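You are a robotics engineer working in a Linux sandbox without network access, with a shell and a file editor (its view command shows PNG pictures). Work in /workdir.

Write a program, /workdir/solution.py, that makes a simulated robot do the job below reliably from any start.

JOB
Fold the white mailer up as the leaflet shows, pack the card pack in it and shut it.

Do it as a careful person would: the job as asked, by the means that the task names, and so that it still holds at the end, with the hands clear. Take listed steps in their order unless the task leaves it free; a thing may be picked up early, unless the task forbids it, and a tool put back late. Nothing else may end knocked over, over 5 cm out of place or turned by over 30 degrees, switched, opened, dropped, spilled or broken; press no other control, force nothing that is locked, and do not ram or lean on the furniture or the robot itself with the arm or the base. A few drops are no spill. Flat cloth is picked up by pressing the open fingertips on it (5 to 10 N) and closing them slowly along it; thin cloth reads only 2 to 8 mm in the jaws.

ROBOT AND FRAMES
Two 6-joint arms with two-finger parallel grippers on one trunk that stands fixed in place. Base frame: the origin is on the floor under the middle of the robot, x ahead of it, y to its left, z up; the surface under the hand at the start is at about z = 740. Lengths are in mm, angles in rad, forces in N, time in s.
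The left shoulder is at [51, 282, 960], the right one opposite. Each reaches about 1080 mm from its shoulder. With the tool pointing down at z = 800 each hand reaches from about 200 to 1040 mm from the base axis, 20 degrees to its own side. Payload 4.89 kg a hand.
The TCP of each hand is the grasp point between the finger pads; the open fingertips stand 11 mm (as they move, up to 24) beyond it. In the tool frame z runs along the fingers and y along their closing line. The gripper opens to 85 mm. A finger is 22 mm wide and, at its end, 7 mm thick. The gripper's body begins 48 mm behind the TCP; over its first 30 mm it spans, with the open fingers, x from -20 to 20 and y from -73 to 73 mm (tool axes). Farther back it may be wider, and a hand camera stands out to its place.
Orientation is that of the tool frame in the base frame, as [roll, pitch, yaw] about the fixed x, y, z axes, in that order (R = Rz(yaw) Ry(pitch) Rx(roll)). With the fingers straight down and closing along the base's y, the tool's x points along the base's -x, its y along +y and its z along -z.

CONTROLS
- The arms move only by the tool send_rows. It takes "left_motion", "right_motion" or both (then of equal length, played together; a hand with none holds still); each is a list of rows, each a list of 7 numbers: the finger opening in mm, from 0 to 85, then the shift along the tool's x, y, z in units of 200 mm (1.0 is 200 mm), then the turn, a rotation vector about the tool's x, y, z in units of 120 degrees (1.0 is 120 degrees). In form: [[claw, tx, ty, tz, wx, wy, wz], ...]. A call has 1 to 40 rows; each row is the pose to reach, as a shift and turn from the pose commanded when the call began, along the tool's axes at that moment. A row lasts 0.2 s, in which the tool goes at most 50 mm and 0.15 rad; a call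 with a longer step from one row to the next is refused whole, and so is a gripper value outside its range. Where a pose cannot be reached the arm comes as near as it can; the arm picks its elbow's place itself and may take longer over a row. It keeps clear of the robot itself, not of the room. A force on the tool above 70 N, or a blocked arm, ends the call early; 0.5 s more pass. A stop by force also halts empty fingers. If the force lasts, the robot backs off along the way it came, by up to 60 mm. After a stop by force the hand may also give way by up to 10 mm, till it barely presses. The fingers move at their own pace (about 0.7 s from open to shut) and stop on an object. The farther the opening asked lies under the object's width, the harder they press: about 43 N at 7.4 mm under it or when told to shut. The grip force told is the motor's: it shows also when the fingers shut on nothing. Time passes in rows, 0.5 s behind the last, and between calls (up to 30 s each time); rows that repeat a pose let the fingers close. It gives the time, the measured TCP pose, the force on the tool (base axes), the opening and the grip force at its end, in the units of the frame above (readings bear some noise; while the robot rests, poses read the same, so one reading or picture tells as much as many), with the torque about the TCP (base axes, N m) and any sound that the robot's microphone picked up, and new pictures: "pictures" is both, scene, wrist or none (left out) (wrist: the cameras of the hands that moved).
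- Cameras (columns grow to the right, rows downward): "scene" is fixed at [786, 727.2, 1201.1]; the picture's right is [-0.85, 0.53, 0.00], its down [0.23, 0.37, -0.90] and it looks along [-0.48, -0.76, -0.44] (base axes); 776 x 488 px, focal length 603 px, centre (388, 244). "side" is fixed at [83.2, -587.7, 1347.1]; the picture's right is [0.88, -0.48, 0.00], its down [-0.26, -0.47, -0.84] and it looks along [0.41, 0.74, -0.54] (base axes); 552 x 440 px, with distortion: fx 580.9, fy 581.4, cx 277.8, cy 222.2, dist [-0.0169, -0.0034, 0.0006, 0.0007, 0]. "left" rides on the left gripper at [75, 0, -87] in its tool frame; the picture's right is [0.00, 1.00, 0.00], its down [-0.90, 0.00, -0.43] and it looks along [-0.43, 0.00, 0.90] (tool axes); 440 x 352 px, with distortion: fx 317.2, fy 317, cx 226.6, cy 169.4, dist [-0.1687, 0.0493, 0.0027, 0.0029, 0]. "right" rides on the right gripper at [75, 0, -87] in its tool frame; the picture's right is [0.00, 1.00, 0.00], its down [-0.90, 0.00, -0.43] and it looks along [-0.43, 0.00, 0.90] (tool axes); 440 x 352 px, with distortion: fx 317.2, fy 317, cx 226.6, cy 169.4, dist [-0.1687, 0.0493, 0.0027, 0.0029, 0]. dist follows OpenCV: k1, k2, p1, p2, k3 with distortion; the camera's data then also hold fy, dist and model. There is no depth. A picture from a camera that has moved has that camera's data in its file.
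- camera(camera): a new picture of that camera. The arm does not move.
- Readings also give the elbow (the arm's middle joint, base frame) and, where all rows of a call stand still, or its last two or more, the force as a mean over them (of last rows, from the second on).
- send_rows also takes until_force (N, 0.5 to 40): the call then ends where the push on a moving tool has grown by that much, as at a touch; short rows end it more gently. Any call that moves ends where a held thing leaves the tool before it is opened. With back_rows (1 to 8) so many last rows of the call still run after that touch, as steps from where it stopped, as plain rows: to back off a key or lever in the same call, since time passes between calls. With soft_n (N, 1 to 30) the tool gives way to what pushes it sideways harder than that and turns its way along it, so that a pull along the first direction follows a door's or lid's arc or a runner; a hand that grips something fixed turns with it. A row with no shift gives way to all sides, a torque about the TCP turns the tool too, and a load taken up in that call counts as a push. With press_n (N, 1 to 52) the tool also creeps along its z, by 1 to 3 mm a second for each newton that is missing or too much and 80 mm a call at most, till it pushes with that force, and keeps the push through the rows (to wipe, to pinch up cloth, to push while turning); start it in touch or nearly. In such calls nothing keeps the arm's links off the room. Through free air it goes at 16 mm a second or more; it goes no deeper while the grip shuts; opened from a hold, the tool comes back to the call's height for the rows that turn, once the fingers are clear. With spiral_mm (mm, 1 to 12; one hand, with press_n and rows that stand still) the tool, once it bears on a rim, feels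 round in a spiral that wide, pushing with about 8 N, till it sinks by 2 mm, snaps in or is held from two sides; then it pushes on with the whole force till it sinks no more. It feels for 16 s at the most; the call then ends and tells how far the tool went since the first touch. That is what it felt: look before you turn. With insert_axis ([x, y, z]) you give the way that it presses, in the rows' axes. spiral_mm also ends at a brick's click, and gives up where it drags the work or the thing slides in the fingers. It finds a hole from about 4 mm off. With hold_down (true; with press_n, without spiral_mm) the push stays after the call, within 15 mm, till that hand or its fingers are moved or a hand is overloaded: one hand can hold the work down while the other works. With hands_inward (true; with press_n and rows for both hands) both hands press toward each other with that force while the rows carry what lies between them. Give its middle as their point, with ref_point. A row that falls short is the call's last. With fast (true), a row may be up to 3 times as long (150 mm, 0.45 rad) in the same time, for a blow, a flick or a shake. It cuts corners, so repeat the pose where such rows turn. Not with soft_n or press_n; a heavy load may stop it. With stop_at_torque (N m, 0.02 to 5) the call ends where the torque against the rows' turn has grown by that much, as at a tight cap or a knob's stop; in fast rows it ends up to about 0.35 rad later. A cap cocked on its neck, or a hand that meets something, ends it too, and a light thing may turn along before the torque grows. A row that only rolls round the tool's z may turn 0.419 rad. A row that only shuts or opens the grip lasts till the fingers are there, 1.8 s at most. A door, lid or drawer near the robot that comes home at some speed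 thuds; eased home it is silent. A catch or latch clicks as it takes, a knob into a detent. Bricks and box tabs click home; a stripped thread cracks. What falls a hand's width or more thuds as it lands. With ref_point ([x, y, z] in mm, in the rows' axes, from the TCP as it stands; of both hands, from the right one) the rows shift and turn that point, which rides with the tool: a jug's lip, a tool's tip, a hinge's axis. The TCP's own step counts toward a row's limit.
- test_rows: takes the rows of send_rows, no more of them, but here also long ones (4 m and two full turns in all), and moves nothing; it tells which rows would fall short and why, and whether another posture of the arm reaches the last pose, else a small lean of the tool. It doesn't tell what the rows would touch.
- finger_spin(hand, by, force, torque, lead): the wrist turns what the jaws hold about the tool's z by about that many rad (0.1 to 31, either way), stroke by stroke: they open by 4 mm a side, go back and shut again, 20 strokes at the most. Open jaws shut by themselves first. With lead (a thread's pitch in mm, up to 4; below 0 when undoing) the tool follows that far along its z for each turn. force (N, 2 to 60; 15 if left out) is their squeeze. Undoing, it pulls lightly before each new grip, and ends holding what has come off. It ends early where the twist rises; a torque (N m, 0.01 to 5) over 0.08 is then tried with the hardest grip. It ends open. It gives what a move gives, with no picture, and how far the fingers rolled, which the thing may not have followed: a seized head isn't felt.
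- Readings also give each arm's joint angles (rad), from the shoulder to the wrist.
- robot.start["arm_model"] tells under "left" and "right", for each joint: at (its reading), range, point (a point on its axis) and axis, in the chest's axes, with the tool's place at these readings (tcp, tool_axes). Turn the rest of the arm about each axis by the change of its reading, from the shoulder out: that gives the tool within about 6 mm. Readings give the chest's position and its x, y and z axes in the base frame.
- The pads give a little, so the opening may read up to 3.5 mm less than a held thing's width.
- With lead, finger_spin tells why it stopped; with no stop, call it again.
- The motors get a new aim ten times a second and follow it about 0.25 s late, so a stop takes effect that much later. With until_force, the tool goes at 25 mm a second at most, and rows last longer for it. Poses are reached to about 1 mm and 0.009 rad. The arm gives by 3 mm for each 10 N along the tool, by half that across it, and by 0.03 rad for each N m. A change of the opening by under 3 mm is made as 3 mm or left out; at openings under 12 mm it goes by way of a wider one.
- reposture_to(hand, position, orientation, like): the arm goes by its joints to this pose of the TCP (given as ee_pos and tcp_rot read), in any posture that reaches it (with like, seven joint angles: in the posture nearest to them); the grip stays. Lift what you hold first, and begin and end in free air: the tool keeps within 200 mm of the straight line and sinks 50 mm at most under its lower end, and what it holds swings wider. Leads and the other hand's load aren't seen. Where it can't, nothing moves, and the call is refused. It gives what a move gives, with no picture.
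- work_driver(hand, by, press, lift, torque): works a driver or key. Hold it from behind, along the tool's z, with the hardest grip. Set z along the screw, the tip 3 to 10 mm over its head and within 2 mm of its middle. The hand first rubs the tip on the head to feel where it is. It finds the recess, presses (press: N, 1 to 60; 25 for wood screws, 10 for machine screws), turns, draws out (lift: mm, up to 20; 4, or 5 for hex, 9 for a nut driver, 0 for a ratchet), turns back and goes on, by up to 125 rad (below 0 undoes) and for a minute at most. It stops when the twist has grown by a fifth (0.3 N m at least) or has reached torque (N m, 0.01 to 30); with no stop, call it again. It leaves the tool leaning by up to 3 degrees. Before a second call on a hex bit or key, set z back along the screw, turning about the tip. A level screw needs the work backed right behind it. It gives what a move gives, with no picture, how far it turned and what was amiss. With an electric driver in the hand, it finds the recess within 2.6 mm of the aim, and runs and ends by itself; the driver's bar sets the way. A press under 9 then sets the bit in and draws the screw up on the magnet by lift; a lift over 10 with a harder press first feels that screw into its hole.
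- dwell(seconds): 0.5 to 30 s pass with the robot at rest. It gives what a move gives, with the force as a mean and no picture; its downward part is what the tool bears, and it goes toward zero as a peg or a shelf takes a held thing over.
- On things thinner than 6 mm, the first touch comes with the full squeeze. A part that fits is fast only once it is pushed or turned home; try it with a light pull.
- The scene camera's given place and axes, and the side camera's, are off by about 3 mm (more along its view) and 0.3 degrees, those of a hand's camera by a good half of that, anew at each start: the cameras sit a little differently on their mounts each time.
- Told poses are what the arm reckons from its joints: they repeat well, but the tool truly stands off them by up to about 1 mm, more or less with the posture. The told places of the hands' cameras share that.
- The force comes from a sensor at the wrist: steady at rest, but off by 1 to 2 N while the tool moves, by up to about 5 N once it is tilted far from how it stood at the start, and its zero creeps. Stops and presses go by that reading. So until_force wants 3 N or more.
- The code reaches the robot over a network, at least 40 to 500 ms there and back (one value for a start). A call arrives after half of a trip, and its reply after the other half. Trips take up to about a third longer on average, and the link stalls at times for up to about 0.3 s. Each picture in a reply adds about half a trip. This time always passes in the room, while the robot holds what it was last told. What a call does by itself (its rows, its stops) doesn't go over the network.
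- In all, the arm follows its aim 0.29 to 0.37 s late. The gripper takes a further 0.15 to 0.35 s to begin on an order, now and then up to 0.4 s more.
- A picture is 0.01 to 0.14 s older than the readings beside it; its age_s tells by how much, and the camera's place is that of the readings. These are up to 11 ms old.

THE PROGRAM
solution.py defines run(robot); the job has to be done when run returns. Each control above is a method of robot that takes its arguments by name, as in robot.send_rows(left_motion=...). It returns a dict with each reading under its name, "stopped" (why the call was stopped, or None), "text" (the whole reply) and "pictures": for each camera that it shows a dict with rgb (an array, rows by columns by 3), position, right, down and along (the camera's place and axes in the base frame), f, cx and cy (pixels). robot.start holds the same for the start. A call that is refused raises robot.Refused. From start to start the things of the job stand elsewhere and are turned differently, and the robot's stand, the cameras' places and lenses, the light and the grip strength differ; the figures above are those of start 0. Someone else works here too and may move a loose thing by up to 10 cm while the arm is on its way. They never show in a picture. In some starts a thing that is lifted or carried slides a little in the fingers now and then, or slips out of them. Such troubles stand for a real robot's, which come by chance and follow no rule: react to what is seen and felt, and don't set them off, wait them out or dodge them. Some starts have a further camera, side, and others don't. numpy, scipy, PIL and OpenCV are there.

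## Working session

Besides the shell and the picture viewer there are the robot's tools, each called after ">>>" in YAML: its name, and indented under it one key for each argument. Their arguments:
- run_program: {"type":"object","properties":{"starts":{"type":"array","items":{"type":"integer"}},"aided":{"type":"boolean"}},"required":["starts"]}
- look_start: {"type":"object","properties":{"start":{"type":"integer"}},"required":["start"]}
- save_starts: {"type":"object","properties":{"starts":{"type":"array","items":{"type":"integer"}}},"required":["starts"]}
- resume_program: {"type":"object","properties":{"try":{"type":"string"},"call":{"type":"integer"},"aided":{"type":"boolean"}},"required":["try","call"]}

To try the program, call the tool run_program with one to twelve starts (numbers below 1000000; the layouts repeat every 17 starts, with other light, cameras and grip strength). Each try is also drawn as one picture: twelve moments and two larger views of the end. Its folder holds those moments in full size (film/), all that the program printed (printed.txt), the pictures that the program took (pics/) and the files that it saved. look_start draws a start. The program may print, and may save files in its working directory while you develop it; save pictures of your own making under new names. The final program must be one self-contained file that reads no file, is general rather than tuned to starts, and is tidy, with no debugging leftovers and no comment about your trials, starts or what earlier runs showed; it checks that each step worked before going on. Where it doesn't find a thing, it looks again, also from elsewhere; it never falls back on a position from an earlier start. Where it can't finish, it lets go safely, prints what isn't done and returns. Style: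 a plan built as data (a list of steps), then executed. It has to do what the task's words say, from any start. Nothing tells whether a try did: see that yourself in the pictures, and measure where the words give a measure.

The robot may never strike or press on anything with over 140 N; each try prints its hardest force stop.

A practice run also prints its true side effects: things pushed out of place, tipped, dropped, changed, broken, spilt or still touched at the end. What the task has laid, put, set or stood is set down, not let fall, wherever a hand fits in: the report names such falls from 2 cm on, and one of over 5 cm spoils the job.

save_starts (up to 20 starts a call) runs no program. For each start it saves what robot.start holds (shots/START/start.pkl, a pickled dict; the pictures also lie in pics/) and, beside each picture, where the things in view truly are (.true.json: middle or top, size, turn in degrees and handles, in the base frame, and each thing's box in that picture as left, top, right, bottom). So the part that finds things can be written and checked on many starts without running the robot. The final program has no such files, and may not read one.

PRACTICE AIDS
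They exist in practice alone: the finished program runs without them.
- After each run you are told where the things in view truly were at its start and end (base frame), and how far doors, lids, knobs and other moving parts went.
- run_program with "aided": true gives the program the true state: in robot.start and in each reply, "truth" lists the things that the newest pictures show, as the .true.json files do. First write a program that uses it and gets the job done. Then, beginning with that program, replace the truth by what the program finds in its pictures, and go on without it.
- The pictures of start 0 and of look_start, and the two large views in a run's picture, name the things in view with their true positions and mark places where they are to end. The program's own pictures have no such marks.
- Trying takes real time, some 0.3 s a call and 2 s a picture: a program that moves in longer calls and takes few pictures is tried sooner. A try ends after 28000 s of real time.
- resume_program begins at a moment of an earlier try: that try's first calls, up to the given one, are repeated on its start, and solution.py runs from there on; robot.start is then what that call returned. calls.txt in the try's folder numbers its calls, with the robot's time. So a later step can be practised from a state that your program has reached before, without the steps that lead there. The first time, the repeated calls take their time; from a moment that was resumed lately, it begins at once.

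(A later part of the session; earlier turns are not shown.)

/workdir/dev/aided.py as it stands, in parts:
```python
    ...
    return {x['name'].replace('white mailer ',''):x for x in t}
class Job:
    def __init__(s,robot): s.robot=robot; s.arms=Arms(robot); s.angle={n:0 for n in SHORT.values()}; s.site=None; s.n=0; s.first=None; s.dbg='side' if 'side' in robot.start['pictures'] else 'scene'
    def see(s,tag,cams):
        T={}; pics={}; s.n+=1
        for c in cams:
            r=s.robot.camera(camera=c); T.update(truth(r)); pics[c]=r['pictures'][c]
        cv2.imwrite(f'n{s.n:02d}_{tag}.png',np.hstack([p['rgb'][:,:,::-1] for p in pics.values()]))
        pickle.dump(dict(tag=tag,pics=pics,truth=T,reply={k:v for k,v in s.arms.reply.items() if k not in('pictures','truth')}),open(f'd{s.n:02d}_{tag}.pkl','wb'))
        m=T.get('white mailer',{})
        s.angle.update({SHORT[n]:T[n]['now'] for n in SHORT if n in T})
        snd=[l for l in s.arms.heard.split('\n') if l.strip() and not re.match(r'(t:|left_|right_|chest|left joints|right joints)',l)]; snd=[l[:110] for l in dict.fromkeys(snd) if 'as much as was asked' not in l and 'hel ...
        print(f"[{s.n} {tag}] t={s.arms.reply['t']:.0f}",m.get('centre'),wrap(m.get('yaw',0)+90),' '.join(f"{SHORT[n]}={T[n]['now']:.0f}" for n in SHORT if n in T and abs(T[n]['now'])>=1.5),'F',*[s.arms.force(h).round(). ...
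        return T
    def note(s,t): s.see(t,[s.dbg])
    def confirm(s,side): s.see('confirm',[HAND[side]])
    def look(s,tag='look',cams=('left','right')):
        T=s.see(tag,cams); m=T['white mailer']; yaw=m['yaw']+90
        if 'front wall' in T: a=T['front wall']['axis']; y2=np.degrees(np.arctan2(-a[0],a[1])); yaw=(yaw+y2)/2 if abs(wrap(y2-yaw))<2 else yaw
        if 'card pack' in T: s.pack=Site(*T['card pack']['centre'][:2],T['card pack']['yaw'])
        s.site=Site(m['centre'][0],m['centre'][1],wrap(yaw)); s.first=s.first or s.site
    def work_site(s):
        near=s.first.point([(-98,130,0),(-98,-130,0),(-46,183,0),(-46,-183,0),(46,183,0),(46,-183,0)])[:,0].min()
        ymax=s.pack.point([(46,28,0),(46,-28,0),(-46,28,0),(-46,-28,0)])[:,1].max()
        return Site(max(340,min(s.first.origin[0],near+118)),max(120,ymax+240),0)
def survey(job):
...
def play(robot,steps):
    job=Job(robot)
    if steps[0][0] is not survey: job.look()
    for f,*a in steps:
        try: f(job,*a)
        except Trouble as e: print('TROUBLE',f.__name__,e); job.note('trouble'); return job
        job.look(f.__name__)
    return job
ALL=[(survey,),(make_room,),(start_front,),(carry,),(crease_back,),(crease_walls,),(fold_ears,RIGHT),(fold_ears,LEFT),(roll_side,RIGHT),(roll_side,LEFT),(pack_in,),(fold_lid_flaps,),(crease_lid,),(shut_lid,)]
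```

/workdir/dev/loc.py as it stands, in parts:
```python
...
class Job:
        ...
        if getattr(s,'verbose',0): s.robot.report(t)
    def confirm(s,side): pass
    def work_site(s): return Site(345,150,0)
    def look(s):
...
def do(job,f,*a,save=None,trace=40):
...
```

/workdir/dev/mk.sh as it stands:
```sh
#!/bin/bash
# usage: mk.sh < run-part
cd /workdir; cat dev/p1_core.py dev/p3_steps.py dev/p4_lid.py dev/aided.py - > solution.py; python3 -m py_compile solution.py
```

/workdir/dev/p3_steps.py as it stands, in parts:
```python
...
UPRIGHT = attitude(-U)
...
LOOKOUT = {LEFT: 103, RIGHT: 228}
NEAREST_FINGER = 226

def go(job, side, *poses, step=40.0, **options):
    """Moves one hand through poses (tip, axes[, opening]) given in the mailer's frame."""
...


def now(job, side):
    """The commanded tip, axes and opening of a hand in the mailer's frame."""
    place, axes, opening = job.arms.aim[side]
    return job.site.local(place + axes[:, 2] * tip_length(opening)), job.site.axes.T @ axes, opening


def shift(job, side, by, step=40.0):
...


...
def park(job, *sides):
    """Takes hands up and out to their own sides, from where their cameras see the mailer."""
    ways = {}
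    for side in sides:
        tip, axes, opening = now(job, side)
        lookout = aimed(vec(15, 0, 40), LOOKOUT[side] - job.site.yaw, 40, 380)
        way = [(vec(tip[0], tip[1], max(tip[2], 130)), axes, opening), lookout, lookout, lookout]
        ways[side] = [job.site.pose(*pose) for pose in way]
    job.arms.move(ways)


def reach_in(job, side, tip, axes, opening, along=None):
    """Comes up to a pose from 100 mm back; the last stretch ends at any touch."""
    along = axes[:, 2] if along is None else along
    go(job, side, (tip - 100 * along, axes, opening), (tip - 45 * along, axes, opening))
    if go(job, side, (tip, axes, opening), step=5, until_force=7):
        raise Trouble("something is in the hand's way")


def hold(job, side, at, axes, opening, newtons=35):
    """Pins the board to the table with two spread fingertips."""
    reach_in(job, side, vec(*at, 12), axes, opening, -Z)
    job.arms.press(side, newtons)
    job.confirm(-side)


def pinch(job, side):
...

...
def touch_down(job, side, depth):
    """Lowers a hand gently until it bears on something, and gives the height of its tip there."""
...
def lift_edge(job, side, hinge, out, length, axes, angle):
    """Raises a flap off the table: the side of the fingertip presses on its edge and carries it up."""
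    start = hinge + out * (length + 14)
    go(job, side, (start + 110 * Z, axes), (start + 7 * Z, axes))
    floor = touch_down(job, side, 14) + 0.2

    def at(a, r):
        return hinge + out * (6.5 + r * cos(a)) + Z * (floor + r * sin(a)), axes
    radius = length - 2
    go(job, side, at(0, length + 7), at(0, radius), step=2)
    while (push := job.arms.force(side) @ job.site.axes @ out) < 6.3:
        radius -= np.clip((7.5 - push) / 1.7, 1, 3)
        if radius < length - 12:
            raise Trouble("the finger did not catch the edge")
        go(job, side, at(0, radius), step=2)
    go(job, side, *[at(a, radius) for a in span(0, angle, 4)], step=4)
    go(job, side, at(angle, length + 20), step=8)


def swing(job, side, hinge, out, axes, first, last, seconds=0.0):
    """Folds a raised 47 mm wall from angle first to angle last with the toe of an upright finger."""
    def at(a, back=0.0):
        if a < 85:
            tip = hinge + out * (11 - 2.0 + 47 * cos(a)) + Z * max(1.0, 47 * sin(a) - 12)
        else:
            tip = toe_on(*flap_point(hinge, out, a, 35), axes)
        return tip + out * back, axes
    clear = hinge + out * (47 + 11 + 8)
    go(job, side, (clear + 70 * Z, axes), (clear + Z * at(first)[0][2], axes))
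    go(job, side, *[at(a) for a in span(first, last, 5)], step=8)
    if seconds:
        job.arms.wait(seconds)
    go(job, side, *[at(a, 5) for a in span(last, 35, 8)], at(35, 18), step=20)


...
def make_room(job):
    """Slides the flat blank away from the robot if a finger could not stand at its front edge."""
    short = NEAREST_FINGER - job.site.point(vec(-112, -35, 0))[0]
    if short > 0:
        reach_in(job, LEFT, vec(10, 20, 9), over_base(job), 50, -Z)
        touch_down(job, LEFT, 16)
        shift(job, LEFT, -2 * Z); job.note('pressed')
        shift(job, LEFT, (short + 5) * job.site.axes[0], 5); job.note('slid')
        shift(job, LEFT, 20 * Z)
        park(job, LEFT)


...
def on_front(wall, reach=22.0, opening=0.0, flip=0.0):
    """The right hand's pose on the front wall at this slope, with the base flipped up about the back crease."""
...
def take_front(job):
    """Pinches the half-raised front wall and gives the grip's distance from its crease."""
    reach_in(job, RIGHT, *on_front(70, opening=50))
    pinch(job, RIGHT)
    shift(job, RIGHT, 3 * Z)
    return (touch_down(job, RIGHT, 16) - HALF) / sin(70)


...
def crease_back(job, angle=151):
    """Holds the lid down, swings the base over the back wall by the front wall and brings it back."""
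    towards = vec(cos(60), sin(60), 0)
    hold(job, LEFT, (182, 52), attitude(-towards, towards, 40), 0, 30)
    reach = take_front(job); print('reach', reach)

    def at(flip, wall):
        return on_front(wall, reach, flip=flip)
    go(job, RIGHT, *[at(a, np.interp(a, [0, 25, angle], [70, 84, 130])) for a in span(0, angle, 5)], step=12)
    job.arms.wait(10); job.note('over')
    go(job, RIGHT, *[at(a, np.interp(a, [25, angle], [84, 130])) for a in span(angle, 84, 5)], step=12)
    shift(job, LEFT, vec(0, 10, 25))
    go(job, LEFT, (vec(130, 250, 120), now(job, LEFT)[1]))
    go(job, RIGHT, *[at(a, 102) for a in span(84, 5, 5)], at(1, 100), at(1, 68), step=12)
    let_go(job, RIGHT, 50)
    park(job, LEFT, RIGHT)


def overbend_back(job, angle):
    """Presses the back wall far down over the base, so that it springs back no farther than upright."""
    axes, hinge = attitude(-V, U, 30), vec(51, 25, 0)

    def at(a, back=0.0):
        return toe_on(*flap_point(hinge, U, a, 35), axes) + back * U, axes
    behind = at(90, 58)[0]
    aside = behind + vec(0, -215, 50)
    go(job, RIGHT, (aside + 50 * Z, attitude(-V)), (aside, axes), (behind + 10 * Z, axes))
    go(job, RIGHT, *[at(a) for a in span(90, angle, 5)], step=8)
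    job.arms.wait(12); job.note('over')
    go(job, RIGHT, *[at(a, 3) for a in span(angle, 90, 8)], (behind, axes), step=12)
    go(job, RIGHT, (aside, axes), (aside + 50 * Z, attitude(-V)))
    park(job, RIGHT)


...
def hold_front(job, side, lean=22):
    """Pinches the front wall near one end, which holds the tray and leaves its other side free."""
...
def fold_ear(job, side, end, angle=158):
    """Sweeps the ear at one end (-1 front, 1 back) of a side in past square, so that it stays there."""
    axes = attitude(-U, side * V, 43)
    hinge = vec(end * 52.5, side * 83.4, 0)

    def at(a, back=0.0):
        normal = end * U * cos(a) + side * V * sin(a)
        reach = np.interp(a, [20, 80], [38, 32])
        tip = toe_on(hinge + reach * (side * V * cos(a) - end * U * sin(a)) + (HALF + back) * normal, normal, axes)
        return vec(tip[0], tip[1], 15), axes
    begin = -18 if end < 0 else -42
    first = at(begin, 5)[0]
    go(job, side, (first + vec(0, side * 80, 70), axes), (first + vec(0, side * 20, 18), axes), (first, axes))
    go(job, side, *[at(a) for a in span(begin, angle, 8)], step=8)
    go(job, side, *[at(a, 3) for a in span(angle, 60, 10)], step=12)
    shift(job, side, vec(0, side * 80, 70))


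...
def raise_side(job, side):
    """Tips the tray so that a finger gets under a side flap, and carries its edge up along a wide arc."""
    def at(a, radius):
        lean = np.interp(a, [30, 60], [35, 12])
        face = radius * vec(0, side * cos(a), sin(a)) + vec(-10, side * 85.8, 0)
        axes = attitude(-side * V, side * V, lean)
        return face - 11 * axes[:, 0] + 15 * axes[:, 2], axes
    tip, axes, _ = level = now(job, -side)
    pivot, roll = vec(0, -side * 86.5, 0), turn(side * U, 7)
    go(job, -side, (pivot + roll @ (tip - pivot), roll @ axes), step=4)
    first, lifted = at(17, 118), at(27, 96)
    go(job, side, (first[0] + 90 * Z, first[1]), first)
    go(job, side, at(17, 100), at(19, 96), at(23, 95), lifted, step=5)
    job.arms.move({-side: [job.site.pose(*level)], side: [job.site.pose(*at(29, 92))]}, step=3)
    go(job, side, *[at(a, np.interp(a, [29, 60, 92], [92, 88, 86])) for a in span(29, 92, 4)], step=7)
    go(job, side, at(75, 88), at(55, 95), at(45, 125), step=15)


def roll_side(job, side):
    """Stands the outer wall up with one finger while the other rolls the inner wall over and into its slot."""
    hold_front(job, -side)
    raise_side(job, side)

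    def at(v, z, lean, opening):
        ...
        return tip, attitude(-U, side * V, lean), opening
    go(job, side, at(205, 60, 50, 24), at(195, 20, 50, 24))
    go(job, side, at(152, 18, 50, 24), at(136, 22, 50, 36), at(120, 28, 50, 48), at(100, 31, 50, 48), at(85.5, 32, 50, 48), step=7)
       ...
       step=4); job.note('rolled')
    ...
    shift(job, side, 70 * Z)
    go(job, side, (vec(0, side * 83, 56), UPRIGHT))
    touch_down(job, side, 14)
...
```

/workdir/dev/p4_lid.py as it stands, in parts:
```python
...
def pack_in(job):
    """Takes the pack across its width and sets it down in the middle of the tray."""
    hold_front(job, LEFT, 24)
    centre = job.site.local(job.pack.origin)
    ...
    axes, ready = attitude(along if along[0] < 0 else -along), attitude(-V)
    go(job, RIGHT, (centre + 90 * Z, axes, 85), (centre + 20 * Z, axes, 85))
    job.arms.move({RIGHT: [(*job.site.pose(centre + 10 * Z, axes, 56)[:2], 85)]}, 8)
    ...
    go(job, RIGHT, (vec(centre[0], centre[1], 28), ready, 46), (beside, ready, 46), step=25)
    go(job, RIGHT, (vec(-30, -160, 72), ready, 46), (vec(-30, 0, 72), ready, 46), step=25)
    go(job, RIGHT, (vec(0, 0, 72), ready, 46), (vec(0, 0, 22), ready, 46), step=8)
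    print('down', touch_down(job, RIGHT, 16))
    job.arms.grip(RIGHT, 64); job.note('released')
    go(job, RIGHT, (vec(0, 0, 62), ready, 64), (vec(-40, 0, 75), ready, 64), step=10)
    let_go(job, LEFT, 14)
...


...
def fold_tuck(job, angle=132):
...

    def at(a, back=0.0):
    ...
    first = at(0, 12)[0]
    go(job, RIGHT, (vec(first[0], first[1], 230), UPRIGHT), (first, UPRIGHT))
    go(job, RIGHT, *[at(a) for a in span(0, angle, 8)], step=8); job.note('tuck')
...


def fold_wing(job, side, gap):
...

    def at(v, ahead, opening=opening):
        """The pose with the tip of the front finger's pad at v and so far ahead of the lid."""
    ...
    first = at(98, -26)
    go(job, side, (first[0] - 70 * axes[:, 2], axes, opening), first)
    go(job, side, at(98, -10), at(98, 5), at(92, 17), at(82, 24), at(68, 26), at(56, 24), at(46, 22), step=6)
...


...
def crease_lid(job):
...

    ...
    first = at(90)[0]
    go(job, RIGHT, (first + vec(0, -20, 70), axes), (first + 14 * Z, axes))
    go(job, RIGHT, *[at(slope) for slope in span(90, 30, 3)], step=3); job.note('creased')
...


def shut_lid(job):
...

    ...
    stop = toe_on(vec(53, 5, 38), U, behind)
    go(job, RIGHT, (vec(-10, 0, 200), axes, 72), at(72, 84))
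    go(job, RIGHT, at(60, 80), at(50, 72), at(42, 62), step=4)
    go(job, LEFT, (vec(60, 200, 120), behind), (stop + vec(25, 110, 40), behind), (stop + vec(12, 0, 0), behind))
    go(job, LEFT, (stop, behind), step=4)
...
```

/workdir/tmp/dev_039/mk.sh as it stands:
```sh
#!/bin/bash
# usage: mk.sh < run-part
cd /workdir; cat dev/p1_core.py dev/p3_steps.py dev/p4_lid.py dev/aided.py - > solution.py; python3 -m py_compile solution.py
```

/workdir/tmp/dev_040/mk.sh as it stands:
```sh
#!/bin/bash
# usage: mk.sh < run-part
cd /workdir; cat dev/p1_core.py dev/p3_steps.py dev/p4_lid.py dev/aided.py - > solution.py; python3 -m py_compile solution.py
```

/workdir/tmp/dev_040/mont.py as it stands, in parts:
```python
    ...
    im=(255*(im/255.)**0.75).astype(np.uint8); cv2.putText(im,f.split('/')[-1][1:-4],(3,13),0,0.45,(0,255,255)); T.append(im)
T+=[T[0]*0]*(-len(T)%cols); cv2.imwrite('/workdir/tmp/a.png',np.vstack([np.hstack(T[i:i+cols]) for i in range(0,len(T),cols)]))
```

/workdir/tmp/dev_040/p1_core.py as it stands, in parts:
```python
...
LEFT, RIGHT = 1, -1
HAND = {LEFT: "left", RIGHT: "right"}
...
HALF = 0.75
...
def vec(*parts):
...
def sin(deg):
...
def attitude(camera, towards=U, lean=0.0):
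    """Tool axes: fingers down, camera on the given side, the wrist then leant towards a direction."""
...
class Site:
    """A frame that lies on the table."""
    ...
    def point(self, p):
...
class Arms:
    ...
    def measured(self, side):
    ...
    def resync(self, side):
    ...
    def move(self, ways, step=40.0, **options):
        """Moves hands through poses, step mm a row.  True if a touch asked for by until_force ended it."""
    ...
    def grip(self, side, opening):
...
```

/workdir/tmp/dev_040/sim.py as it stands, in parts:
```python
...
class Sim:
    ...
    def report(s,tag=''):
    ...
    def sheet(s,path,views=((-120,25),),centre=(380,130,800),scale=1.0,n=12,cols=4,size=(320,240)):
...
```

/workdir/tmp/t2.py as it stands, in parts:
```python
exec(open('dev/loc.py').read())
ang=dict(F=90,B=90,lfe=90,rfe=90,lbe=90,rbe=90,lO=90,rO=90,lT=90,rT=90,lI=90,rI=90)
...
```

```bash
cd /workdir; python3 - <<'E'
s=open('dev/p3_steps.py').read()
def rep(a,b,n=1):
    global s
    assert s.count(a)>=1,a
    s=s.replace(a,b)
rep('def now(job, side):','''def approach(job, side, *poses):
    """Moves one hand through free air; the next move is reckoned from where it then really is."""
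    go(job, side, *poses, poses[-1]); job.drift(side)
    job.arms.resync(side)


def now(job, side):''')
rep("""    job.arms.move(ways)

""","""    job.arms.move(ways)
    for side in sides:
        job.drift(side); job.arms.resync(side)

""")
rep("    go(job, side, (tip - 100 * along, axes, opening), (tip - 45","    approach(job, side, (tip - 100 * along, axes, opening), (tip - 45")
rep("vec(*at, 12)","vec(*at, 15)")
rep("go(job, side, (start + 110 * Z, axes), (start + 7 * Z, axes))","approach(job, side, (start + 110 * Z, axes), (start + 7 * Z, axes))")
rep("go(job, side, (clear + 70 * Z, axes), (clear + Z","approach(job, side, (clear + 70 * Z, axes), (clear + Z")
rep("NEAREST_FINGER = 226","NEAREST_FINGER = 238")
rep("vec(10, 20, 9)","vec(10, 20, 14)")
rep("(short + 5)","(short + 10)")
rep("""    reach_in(job, RIGHT, *on_front(70, opening=50))
    pinch(job, RIGHT)
    shift(job, RIGHT, 3 * Z)
    return (touch_down(job, RIGHT, 16) - HALF) / sin(70)
""","""    wall = np.clip(job.angle["F"] + 20, 66, 90)
    reach_in(job, RIGHT, *on_front(wall, opening=50))
    pinch(job, RIGHT)
    shift(job, RIGHT, 3 * Z)
    return (touch_down(job, RIGHT, 16) - HALF) / sin(wall)
""")
rep("at(1, 100), at(1, 68), step=12)","at(1, 110), at(1, 72), step=12)")
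rep("    go(job, RIGHT, (aside + 50 * Z, attitude(-V)), (aside, axes), (behind + 10 * Z, axes))","    approach(job, RIGHT, (aside + 50 * Z, attitude(-V)), (aside, axes), (behind + 10 * Z, axes))")
rep("    go(job, side, (first + vec(0, side * 80, 70), axes), (first + vec(0, side * 20, 18)","    approach(job, side, (first + vec(0, side * 80, 70), axes), (first + vec(0, side * 20, 18)")
rep("    go(job, side, (first[0] + 90 * Z, first[1]), first)","    approach(job, side, (first[0] + 90 * Z, first[1]), first)")
rep("    go(job, side, at(205, 60, 50, 24), at(195","    approach(job, side, at(205, 60, 50, 24), at(195")
rep("    go(job, side, (vec(0, side * 83, 56), UPRIGHT))","    approach(job, side, (vec(0, side * 83, 56), UPRIGHT))")
open('dev/p3_steps.py','w').write(s)
s=open('dev/p4_lid.py').read()
rep("    go(job, RIGHT, (centre + 90 * Z, axes, 85), (centre + 20","    approach(job, RIGHT, (centre + 90 * Z, axes, 85), (centre + 30")
rep("    go(job, RIGHT, (vec(first[0], first[1], 230)","    approach(job, RIGHT, (vec(first[0], first[1], 230)")
rep("    go(job, side, (first[0] - 70 * axes","    approach(job, side, (first[0] - 70 * axes")
rep("    go(job, RIGHT, (first + vec(0, -20, 70), axes)","    approach(job, RIGHT, (first + vec(0, -20, 70), axes)")
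rep("    go(job, RIGHT, (vec(-10, 0, 200), axes, 72)","    approach(job, RIGHT, (vec(-10, 0, 200), axes, 72)")
rep("    go(job, LEFT, (vec(60, 200, 120), behind)","    approach(job, LEFT, (vec(60, 200, 120), behind)")
open('dev/p4_lid.py','w').write(s)
s=open('dev/aided.py').read()
a=s.index("        near=s.first"); b=s.index("        ymax=")
s=s[:a]+"        far=s.first.point([(239,60,0),(239,-60,0),(179,116,0),(179,-116,0),(46,183,0),(46,-183,0)])[:,0].max()\n"+s[b:]
rep("Site(max(340,min(s.first.origin[0],near+118)),max(120,ymax+240),0)","Site(430 if s.up else np.clip(far-242,352,430),max(120,ymax+240),0)")
rep("s.first=None;","s.first=None; s.up=False; s.dr=[];")
rep("        job.look(f.__name__)\n","        job.look(f.__name__)\n        if f is crease_back: job.up=True\n")
rep("    def note(s,t)","    def drift(s,h): s.dr.append(HAND[h][0]+str((s.arms.measured(h)[0]-s.arms.aim[h][0]).round(1)).replace('  ',' '))\n    def note(s,t)")
rep("        return T\n    def drift","        if s.dr: print('    drift',*s.dr); s.dr=[]\n        return T\n    def drift")
rep("(crease_back,),(crease_walls,)","(crease_back,),(carry,),(crease_walls,)")
rep("(make_room,),","(make_room,),(make_room,),")
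open('dev/aided.py','w').write(s)
s=open('dev/loc.py').read()
rep("    def confirm(s,side): pass","    def confirm(s,side): pass\n    def drift(s,side): pass")
s=s.replace("class Job:","def pinch(job,side): job.arms.grip(side,0)\nclass Job:")
open('dev/loc.py','w').write(s)
E
cat > tmp/t3.py <<'E'
exec(open('dev/loc.py').read())
job=Job(sim.Sim(c=(430,150),yaw=0,mupad=0.9,mu=0.4,pack=(390,-135,20),leaf=600,ang=dict(F=50,B=75))); park(job,LEFT,RIGHT)
do(job,crease_walls); do(job,fold_ears,RIGHT); do(job,fold_ears,LEFT); do(job,roll_side,RIGHT)
E
cat > tmp/t4.py <<'E'
exec(open('dev/loc.py').read())
ang=dict(F=90,B=90,lfe=90,rfe=90,lbe=90,rbe=90,lO=90,rO=90,lT=90,rT=90,lI=90,rI=90)
job=Job(sim.Sim(c=(430,150),mupad=0.55,ang=ang,leaf=600)); park(job,LEFT,RIGHT)
do(job,pack_in); do(job,fold_lid_flaps); do(job,crease_lid); do(job,shut_lid)
E
python3 tmp/t3.py > tmp/t3.txt 2>&1 & python3 tmp/t4.py > tmp/t4.txt 2>&1; wait; cat tmp/t3.txt tmp/t4.txt | cut -c1-330
```

```text
TROUBLE a move was stopped: force above 70 N, row 18
  peak F=50 B=85 lW=0 rW=0
[crease_walls] t=22 c=[471.1 204.5] yaw=25.1 tilt=13 | F=11 B=11 Lid=109 T=18 lfe=13 lbe=12 lW=-52 lO=13 rW=-93 | latched
     hits La_pad>lI:35.2 Lb_pad>lI:27.8 Lb_pad>lT:20.6 R_palm>rW:54.5 Rb_back>rbe:7.1 Rb_pad>rbe:2.4 Rb_pad>B:7.8 Rb_back>B:14.0 R_aux>T:30.7 Rb_pad>rW:15.3 Lb_pad>lO:31.1 Ra_pad>Lid:1.5 Ra_pad>rW:10.6 Rb_back>rW:16.6 R_aux>Lid:2.1 Rb_kn>rW:24.6 R_body>rW:30.4 R_aux>rW:14.7 Rb_pad>base:36.4 Lb_kn>lW:19.2 Ra_pad>base:24.0 R_palm>
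     near {'room': (7, 'rightb_kn', 'leaflet', 17.4)}
TROUBLE a move was stopped: force above 70 N, row 7
  peak B=41 Lid=110 T=30 lfe=13 lbe=13 lW=0 lO=13 rbe=15 rW=0 rO=43 rT=4 rI=4
[fold_ears] t=46 c=[359.8 118.5] yaw=32.6 tilt=20 | F=26 B=20 Lid=92 T=5 lW=-180 rbe=2 rW=-78 rO=28 rT=-10 rI=-48 | latched
     hits Rb_pad>base:1.4 R_palm>T:20.6 R_aux>T:12.7 Lb_kn>lW:23.6 R_palm>rW:3.6 R_body>rW:4.1 Lb_pad>lO:19.5 La_pad>lT:21.9 La_pad>lI:4.4 Rb_kn>rW:1.1 La_pad>lO:17.6 Lb_kn>Lid:21.6 R_palm>Lid:6.3 R_aux>rW:1.9 R_body>T:23.4 Lb_back>lW:16.7 Lb_back>Lid:17.2 Lb_pad>Lid:23.1 Lb_pad>lW:18.2 La_pad>lW:16.6 L_palm>Lid:27.0 L_palm>lW:1
     near {'room': (0, 'rightb_kn', 'leaflet', 45.8)}
TROUBLE the hand touched nothing
  peak B=20 lW=0 rW=0 rT=0 rI=0
[fold_ears] t=56 c=[355.8 116.6] yaw=31.2 tilt=2 | F=26 Lid=91 T=5 lW=-180 rW=-78 rO=29 rT=-10 rI=-47 | latched
     hits Rb_kn>leaflet:0.5 L_palm>Lid:15.7 La_pad>Lid:16.9 Lb_pad>Lid:16.5 L_palm>lW:8.1 La_pad>lW:1.5 Lb_pad>lW:9.3 Ra_back>F:0.1 Ra_pad>F:1.2 Ra_pad>base:0.2 Rb_pad>base:0.6 Rb_pad>F:0.6
     near {'room': (0, 'rightb_kn', 'leaflet', 46.2)}
TROUBLE the hand touched nothing
  peak B=43 Lid=92 lW=0 rW=0 rT=0 rI=0
[roll_side] t=64 c=[327.5  75.1] yaw=42.6 tilt=1 | F=26 B=20 Lid=60 T=5 lW=-151 rW=-78 rO=25 rT=-11 rI=-48 | latched
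     hits Ra_pad>F:0.7 L_palm>Lid:12.9 La_pad>Lid:16.6 Lb_pad>Lid:16.4 L_palm>lW:6.7 La_pad>lW:3.9 Lb_pad>lW:9.3 Ra_pad>base:1.6 L_aux>T:3.0 Rb_pad>base:1.5 Rb_kn>Lid:3.2
down 11.366777690326103
  peak 
[pack_in] t=34 c=[429.8 152. ] yaw=0.1 tilt=0 | F=90 B=90 lfe=90 lbe=90 lO=90 lT=90 lI=90 rfe=90 rbe=90 rO=90 rT=90 rI=90 | latched l r
     hits La_pad>F:38.9 Lb_pad>F:39.1 La_back>F:22.2 Lb_back>F:29.1 Ra_pad>pack:20.6 Rb_pad>pack:23.0 La_kn>pack:4.2 Rb_kn>T:1.4 Rb_kn>Lid:3.3
     near {'hh': (-3, 'left_aux', 'right_aux', 29.0)}
  peak T=129 lW=170 rW=180
[fold_lid_flaps] t=84 c=[434.1 152.1] yaw=-0.2 tilt=0 | F=90 B=91 T=71 lfe=90 lbe=90 lW=95 lO=90 lT=90 lI=90 rfe=90 rbe=90 rW=101 rO=90 rT=90 rI=90 | latched l r
     hits Lb_pad>Lid:18.0 Lb_pad>lW:14.1 La_pad>Lid:22.3 La_pad>lW:8.3 Ra_pad>T:2.6 Rb_pad>T:2.5 Ra_back>rW:1.7 Ra_pad>rW:8.6 Rb_pad>Lid:23.3 Rb_pad>rW:5.7 Ra_pad>Lid:16.8 Lb_back>lW:1.8 Lb_kn>lW:0.7 La_kn>Lid:3.9 Rb_kn>Lid:2.0 Ra_kn>rW:0.2
  peak Lid=58
[crease_lid] t=103 c=[433.5 152.2] yaw=-0.1 tilt=0 | F=90 B=91 Lid=30 T=71 lfe=90 lbe=90 lW=95 lO=90 lT=90 lI=90 rfe=90 rbe=90 rW=101 rO=90 rT=90 rI=90 | latched l r
     hits Ra_pad>T:1.4 Ra_pad>Lid:0.9 Rb_pad>Lid:0.6 Rb_pad>T:0.5
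  peak Lid=87 T=106
[shut_lid] t=131 c=[432.7 155.1] yaw=-0.4 tilt=0 | F=90 B=91 Lid=48 T=71 lfe=90 lbe=90 lW=95 lO=90 lT=90 lI=90 rfe=90 rbe=90 rW=101 rO=90 rT=90 rI=90 | latched l r
     hits Rb_pad>Lid:22.3 Ra_pad>T:19.5 Lb_back>B:9.1 Ra_pad>Lid:8.4
     near {'room': (32, 'lefta_kn', 'leaflet', 111.2), 'hh': (19, 'leftb_kn', 'rightb_kn', 119.2)}
```

```bash
cd /workdir; python3 - <<'E'
s=open('dev/p3_steps.py').read()
def rep(a,b,n=1):
    global s
    assert s.count(a)>=1,a
    s=s.replace(a,b)
rep("    approach(job, RIGHT, (aside + 50 * Z, attitude(-V)), (aside, axes)","    wide = (vec(-20, -230, 170), attitude(-V))\n    approach(job, RIGHT, wide, (aside + 50 * Z, attitude(-V)), (aside, axes)")
rep("    go(job, RIGHT, (aside, axes), (aside + 50 * Z, attitude(-V)))\n    park(job, RIGHT)\n","    go(job, RIGHT, (aside, axes), (aside + 50 * Z, attitude(-V)), wide)\n")
open('dev/p3_steps.py','w').write(s)
s=open('dev/p4_lid.py').read()
rep("hold_front(job, LEFT, 24)","hold_front(job, LEFT, 28)")
rep("(vec(-30, 0, 72), ready","(vec(-30, -8, 72), ready")
rep("(vec(0, 0, 72), ready, 46), (vec(0, 0, 22), ready","(vec(0, -8, 72), ready, 46), (vec(0, -8, 22), ready")
rep("(vec(0, 0, 62), ready, 64), (vec(-40, 0, 75), ready","(vec(0, -8, 62), ready, 64), (vec(-40, -8, 75), ready")
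open('dev/p4_lid.py','w').write(s)
E
python3 tmp/t3.py > tmp/t3.txt 2>&1 & python3 tmp/t4.py > tmp/t4.txt 2>&1; wait; cat tmp/t3.txt; head -5 tmp/t4.txt | cut -c1-330
```

```text
TROUBLE a move was stopped: force above 70 N, row 10
  peak F=50 B=89 T=11 lW=0 rW=0
[crease_walls] t=21 c=[471.8 205.4] yaw=24.9 tilt=13 | F=11 B=11 Lid=108 lfe=12 lbe=12 lW=-47 lO=13 rW=-71 | latched
     hits La_pad>lI:26.3 Lb_pad>lI:27.8 Lb_pad>lT:22.8 R_palm>rW:59.1 Rb_back>rbe:6.7 Rb_pad>rbe:2.7 Rb_pad>B:21.3 Rb_back>B:33.1 Rb_pad>rW:20.2 R_aux>T:8.9 Lb_pad>lO:33.2 Rb_pad>Lid:16.9 Rb_back>rW:21.6 Rb_back>Lid:3.9 R_aux>Lid:12.7 R_body>rW:42.6 R_aux>rW:14.5 Rb_pad>base:21.7 Lb_kn>lW:1.5 La_pad>lT:9.6
     near {'room': (8, 'rightb_kn', 'leaflet', 18.4)}
TROUBLE something is in the hand's way
  peak B=38 Lid=108 lfe=12 lbe=12 lW=0 lO=13 rW=0 rO=11
[fold_ears] t=27 c=[419.6 108. ] yaw=68.0 tilt=17 | F=28 B=22 Lid=75 T=9 lbe=-2 lW=-158 rW=-61 rO=2 rT=2 rI=2 | latched
     hits Lb_kn>lW:11.5 R_palm>rW:12.1 R_body>rW:9.7 Lb_pad>lO:21.4 La_pad>lT:23.1 La_pad>lI:7.2 La_pad>lO:22.0 Lb_kn>Lid:14.8 R_palm>Lid:7.7 Ra_kn>Lid:7.1 R_aux>T:18.7 R_palm>T:21.9 R_body>T:10.8 La_pad>lbe:2.8 Lb_back>lW:6.9 Lb_back>Lid:9.7 Lb_pad>Lid:11.8 La_pad>lW:2.0 Rb_kn>Lid:6.0 L_palm>T:6.0
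TROUBLE the hand touched nothing
  peak Lid=75 lW=0 rW=0
[fold_ears] t=36 c=[409.5  94.6] yaw=61.5 tilt=1 | F=28 B=20 Lid=56 T=2 lW=-137 rW=-61 | latched
     hits Lb_pad>Lid:1.9 Rb_kn>Lid:3.4 L_palm>T:2.8 La_pad>lW:1.4 Rb_back>Lid:0.7 Ra_pad>F:0.2 Ra_pad>base:0.5 Rb_pad>base:0.1
TROUBLE a move was stopped: force above 70 N, row 3
  peak B=74 Lid=114 T=3 lW=0 rW=0 rI=0
[roll_side] t=52 c=[439.8  16.8] yaw=116.4 tilt=0 | F=46 B=8 Lid=103 T=-6 lW=-144 rfe=4 rW=-61 rO=38 rT=-3 rI=-55 | latched
     hits Ra_pad>base:11.9 Lb_pad>Lid:25.3 La_pad>lW:23.9 Rb_pad>base:11.6 Rb_kn>Lid:4.4 Rb_kn>rW:4.5 R_aux>T:2.3 Rb_kn>T:3.0 Lb_pad>lW:4.4 Ra_pad>rfe:2.5 Rb_pad>rfe:18.7 R_aux>leaflet:58.2
     near {'room': (0, 'right_aux', 'leaflet', 52.2)}
down 11.462785226827577
  peak 
[pack_in] t=34 c=[429.8 150.4] yaw=0.1 tilt=0 | F=90 B=90 lfe=90 lbe=90 lO=90 lT=90 lI=90 rfe=90 rbe=90 rO=90 rT=90 rI=90 | latched r l
     hits La_pad>F:40.9 Lb_pad>F:41.5 Lb_back>F:27.6 Ra_pad>pack:11.0 Rb_pad>pack:12.3 Rb_kn>T:1.0 Rb_kn>Lid:5.3
     near {'hh': (10, 'left_aux', 'right_aux', 28.8)}
```

```bash
cd /workdir; cat > tmp/t5.py <<'E'
exec(open('dev/loc.py').read())
job=Job(sim.Sim(c=(430,150),yaw=0,mupad=0.9,mu=0.4,pack=(390,-135,20),leaf=600,ang=dict(F=50,B=75))); park(job,LEFT,RIGHT); job.robot.report('parked')
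do(job,crease_walls); job.robot.sheet('tmp/a.png',views=((-100,15),),centre=(470,130,850),scale=0.6,n=20,cols=5,size=(300,240))
E
python3 tmp/t5.py | cut -c1-200
```

```text
[parked] t=3 c=[430. 150.] yaw=0.0 tilt=0 | F=50 B=73 | latched
TROUBLE a move was stopped: force above 70 N, row 10
  peak F=50 B=89 T=11 lW=0 rW=0
[crease_walls] t=21 c=[471.8 205.4] yaw=24.9 tilt=13 | F=11 B=11 Lid=108 lfe=12 lbe=12 lW=-47 lO=13 rW=-71 | latched
     hits La_pad>lI:26.3 Lb_pad>lI:27.8 Lb_pad>lT:22.8 R_palm>rW:59.1 Rb_back>rbe:6.7 Rb_pad>rbe:2.7 Rb_pad>B:21.3 Rb_back>B:33.1 Rb_pad>rW:20.2 R_aux>T:8.9 Lb_pad>lO:33.2 Rb_pad>Lid:16.9 Rb_back>rW:2
     near {'room': (8, 'rightb_kn', 'leaflet', 18.4)}
```

View /workdir/tmp/a.png

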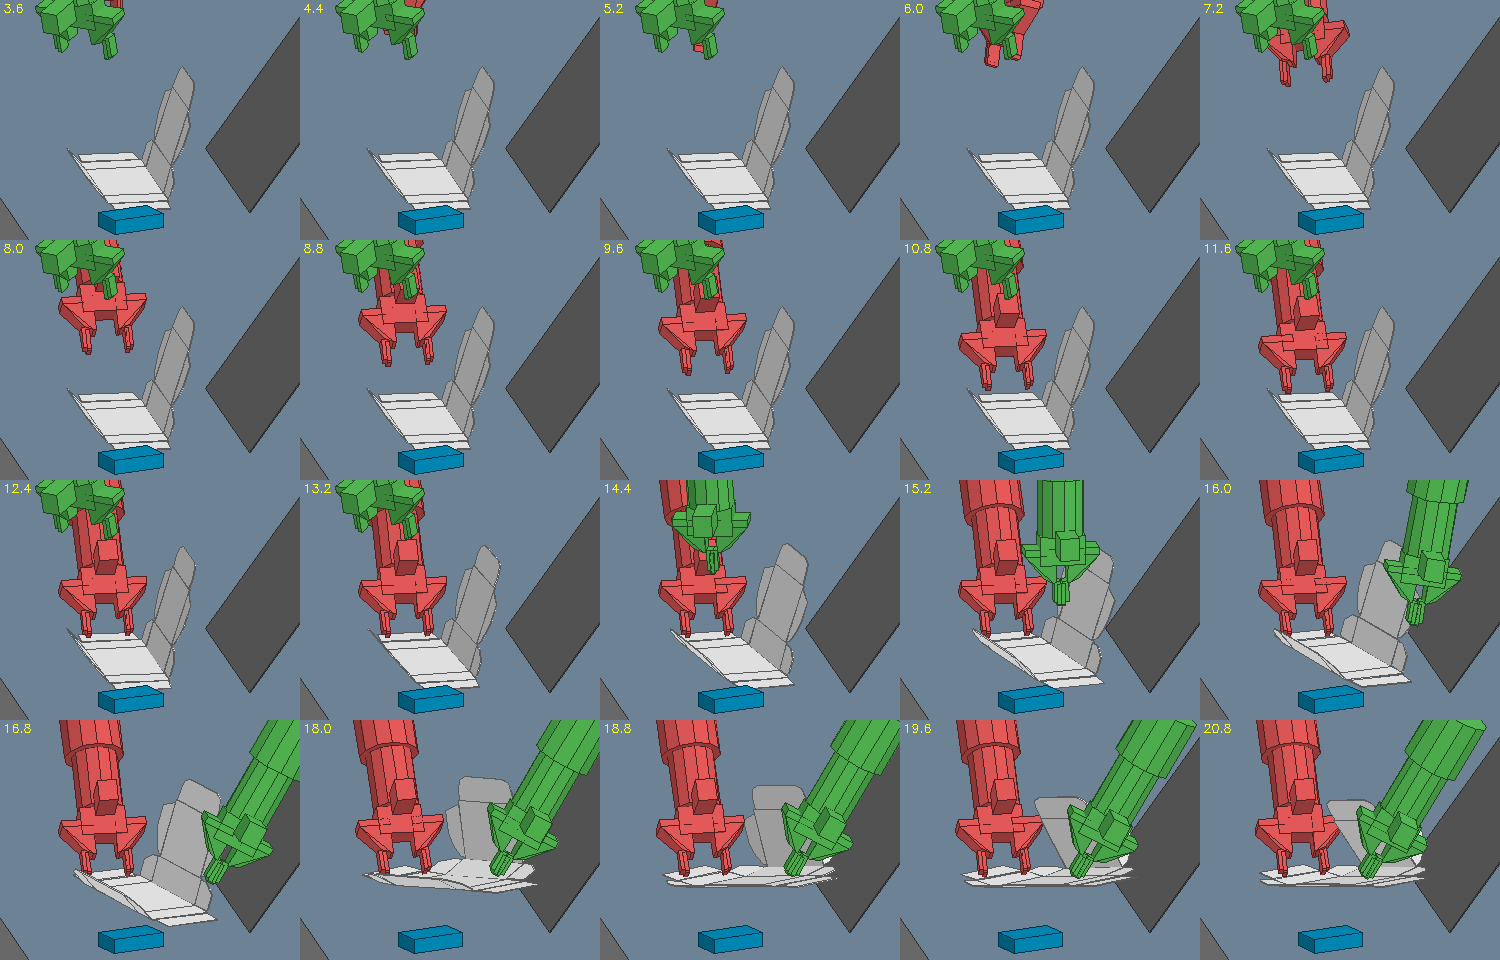

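```bash
cd /workdir; sed -i 's/Site(430 if s.up else np.clip(far-242,352,430)/Site(426 if s.up else np.clip(far-242,352,426)/' dev/aided.py; dev/mk.sh <<'E'
def run(robot):
    play(robot,ALL)
E
```

```text
(no output)
```

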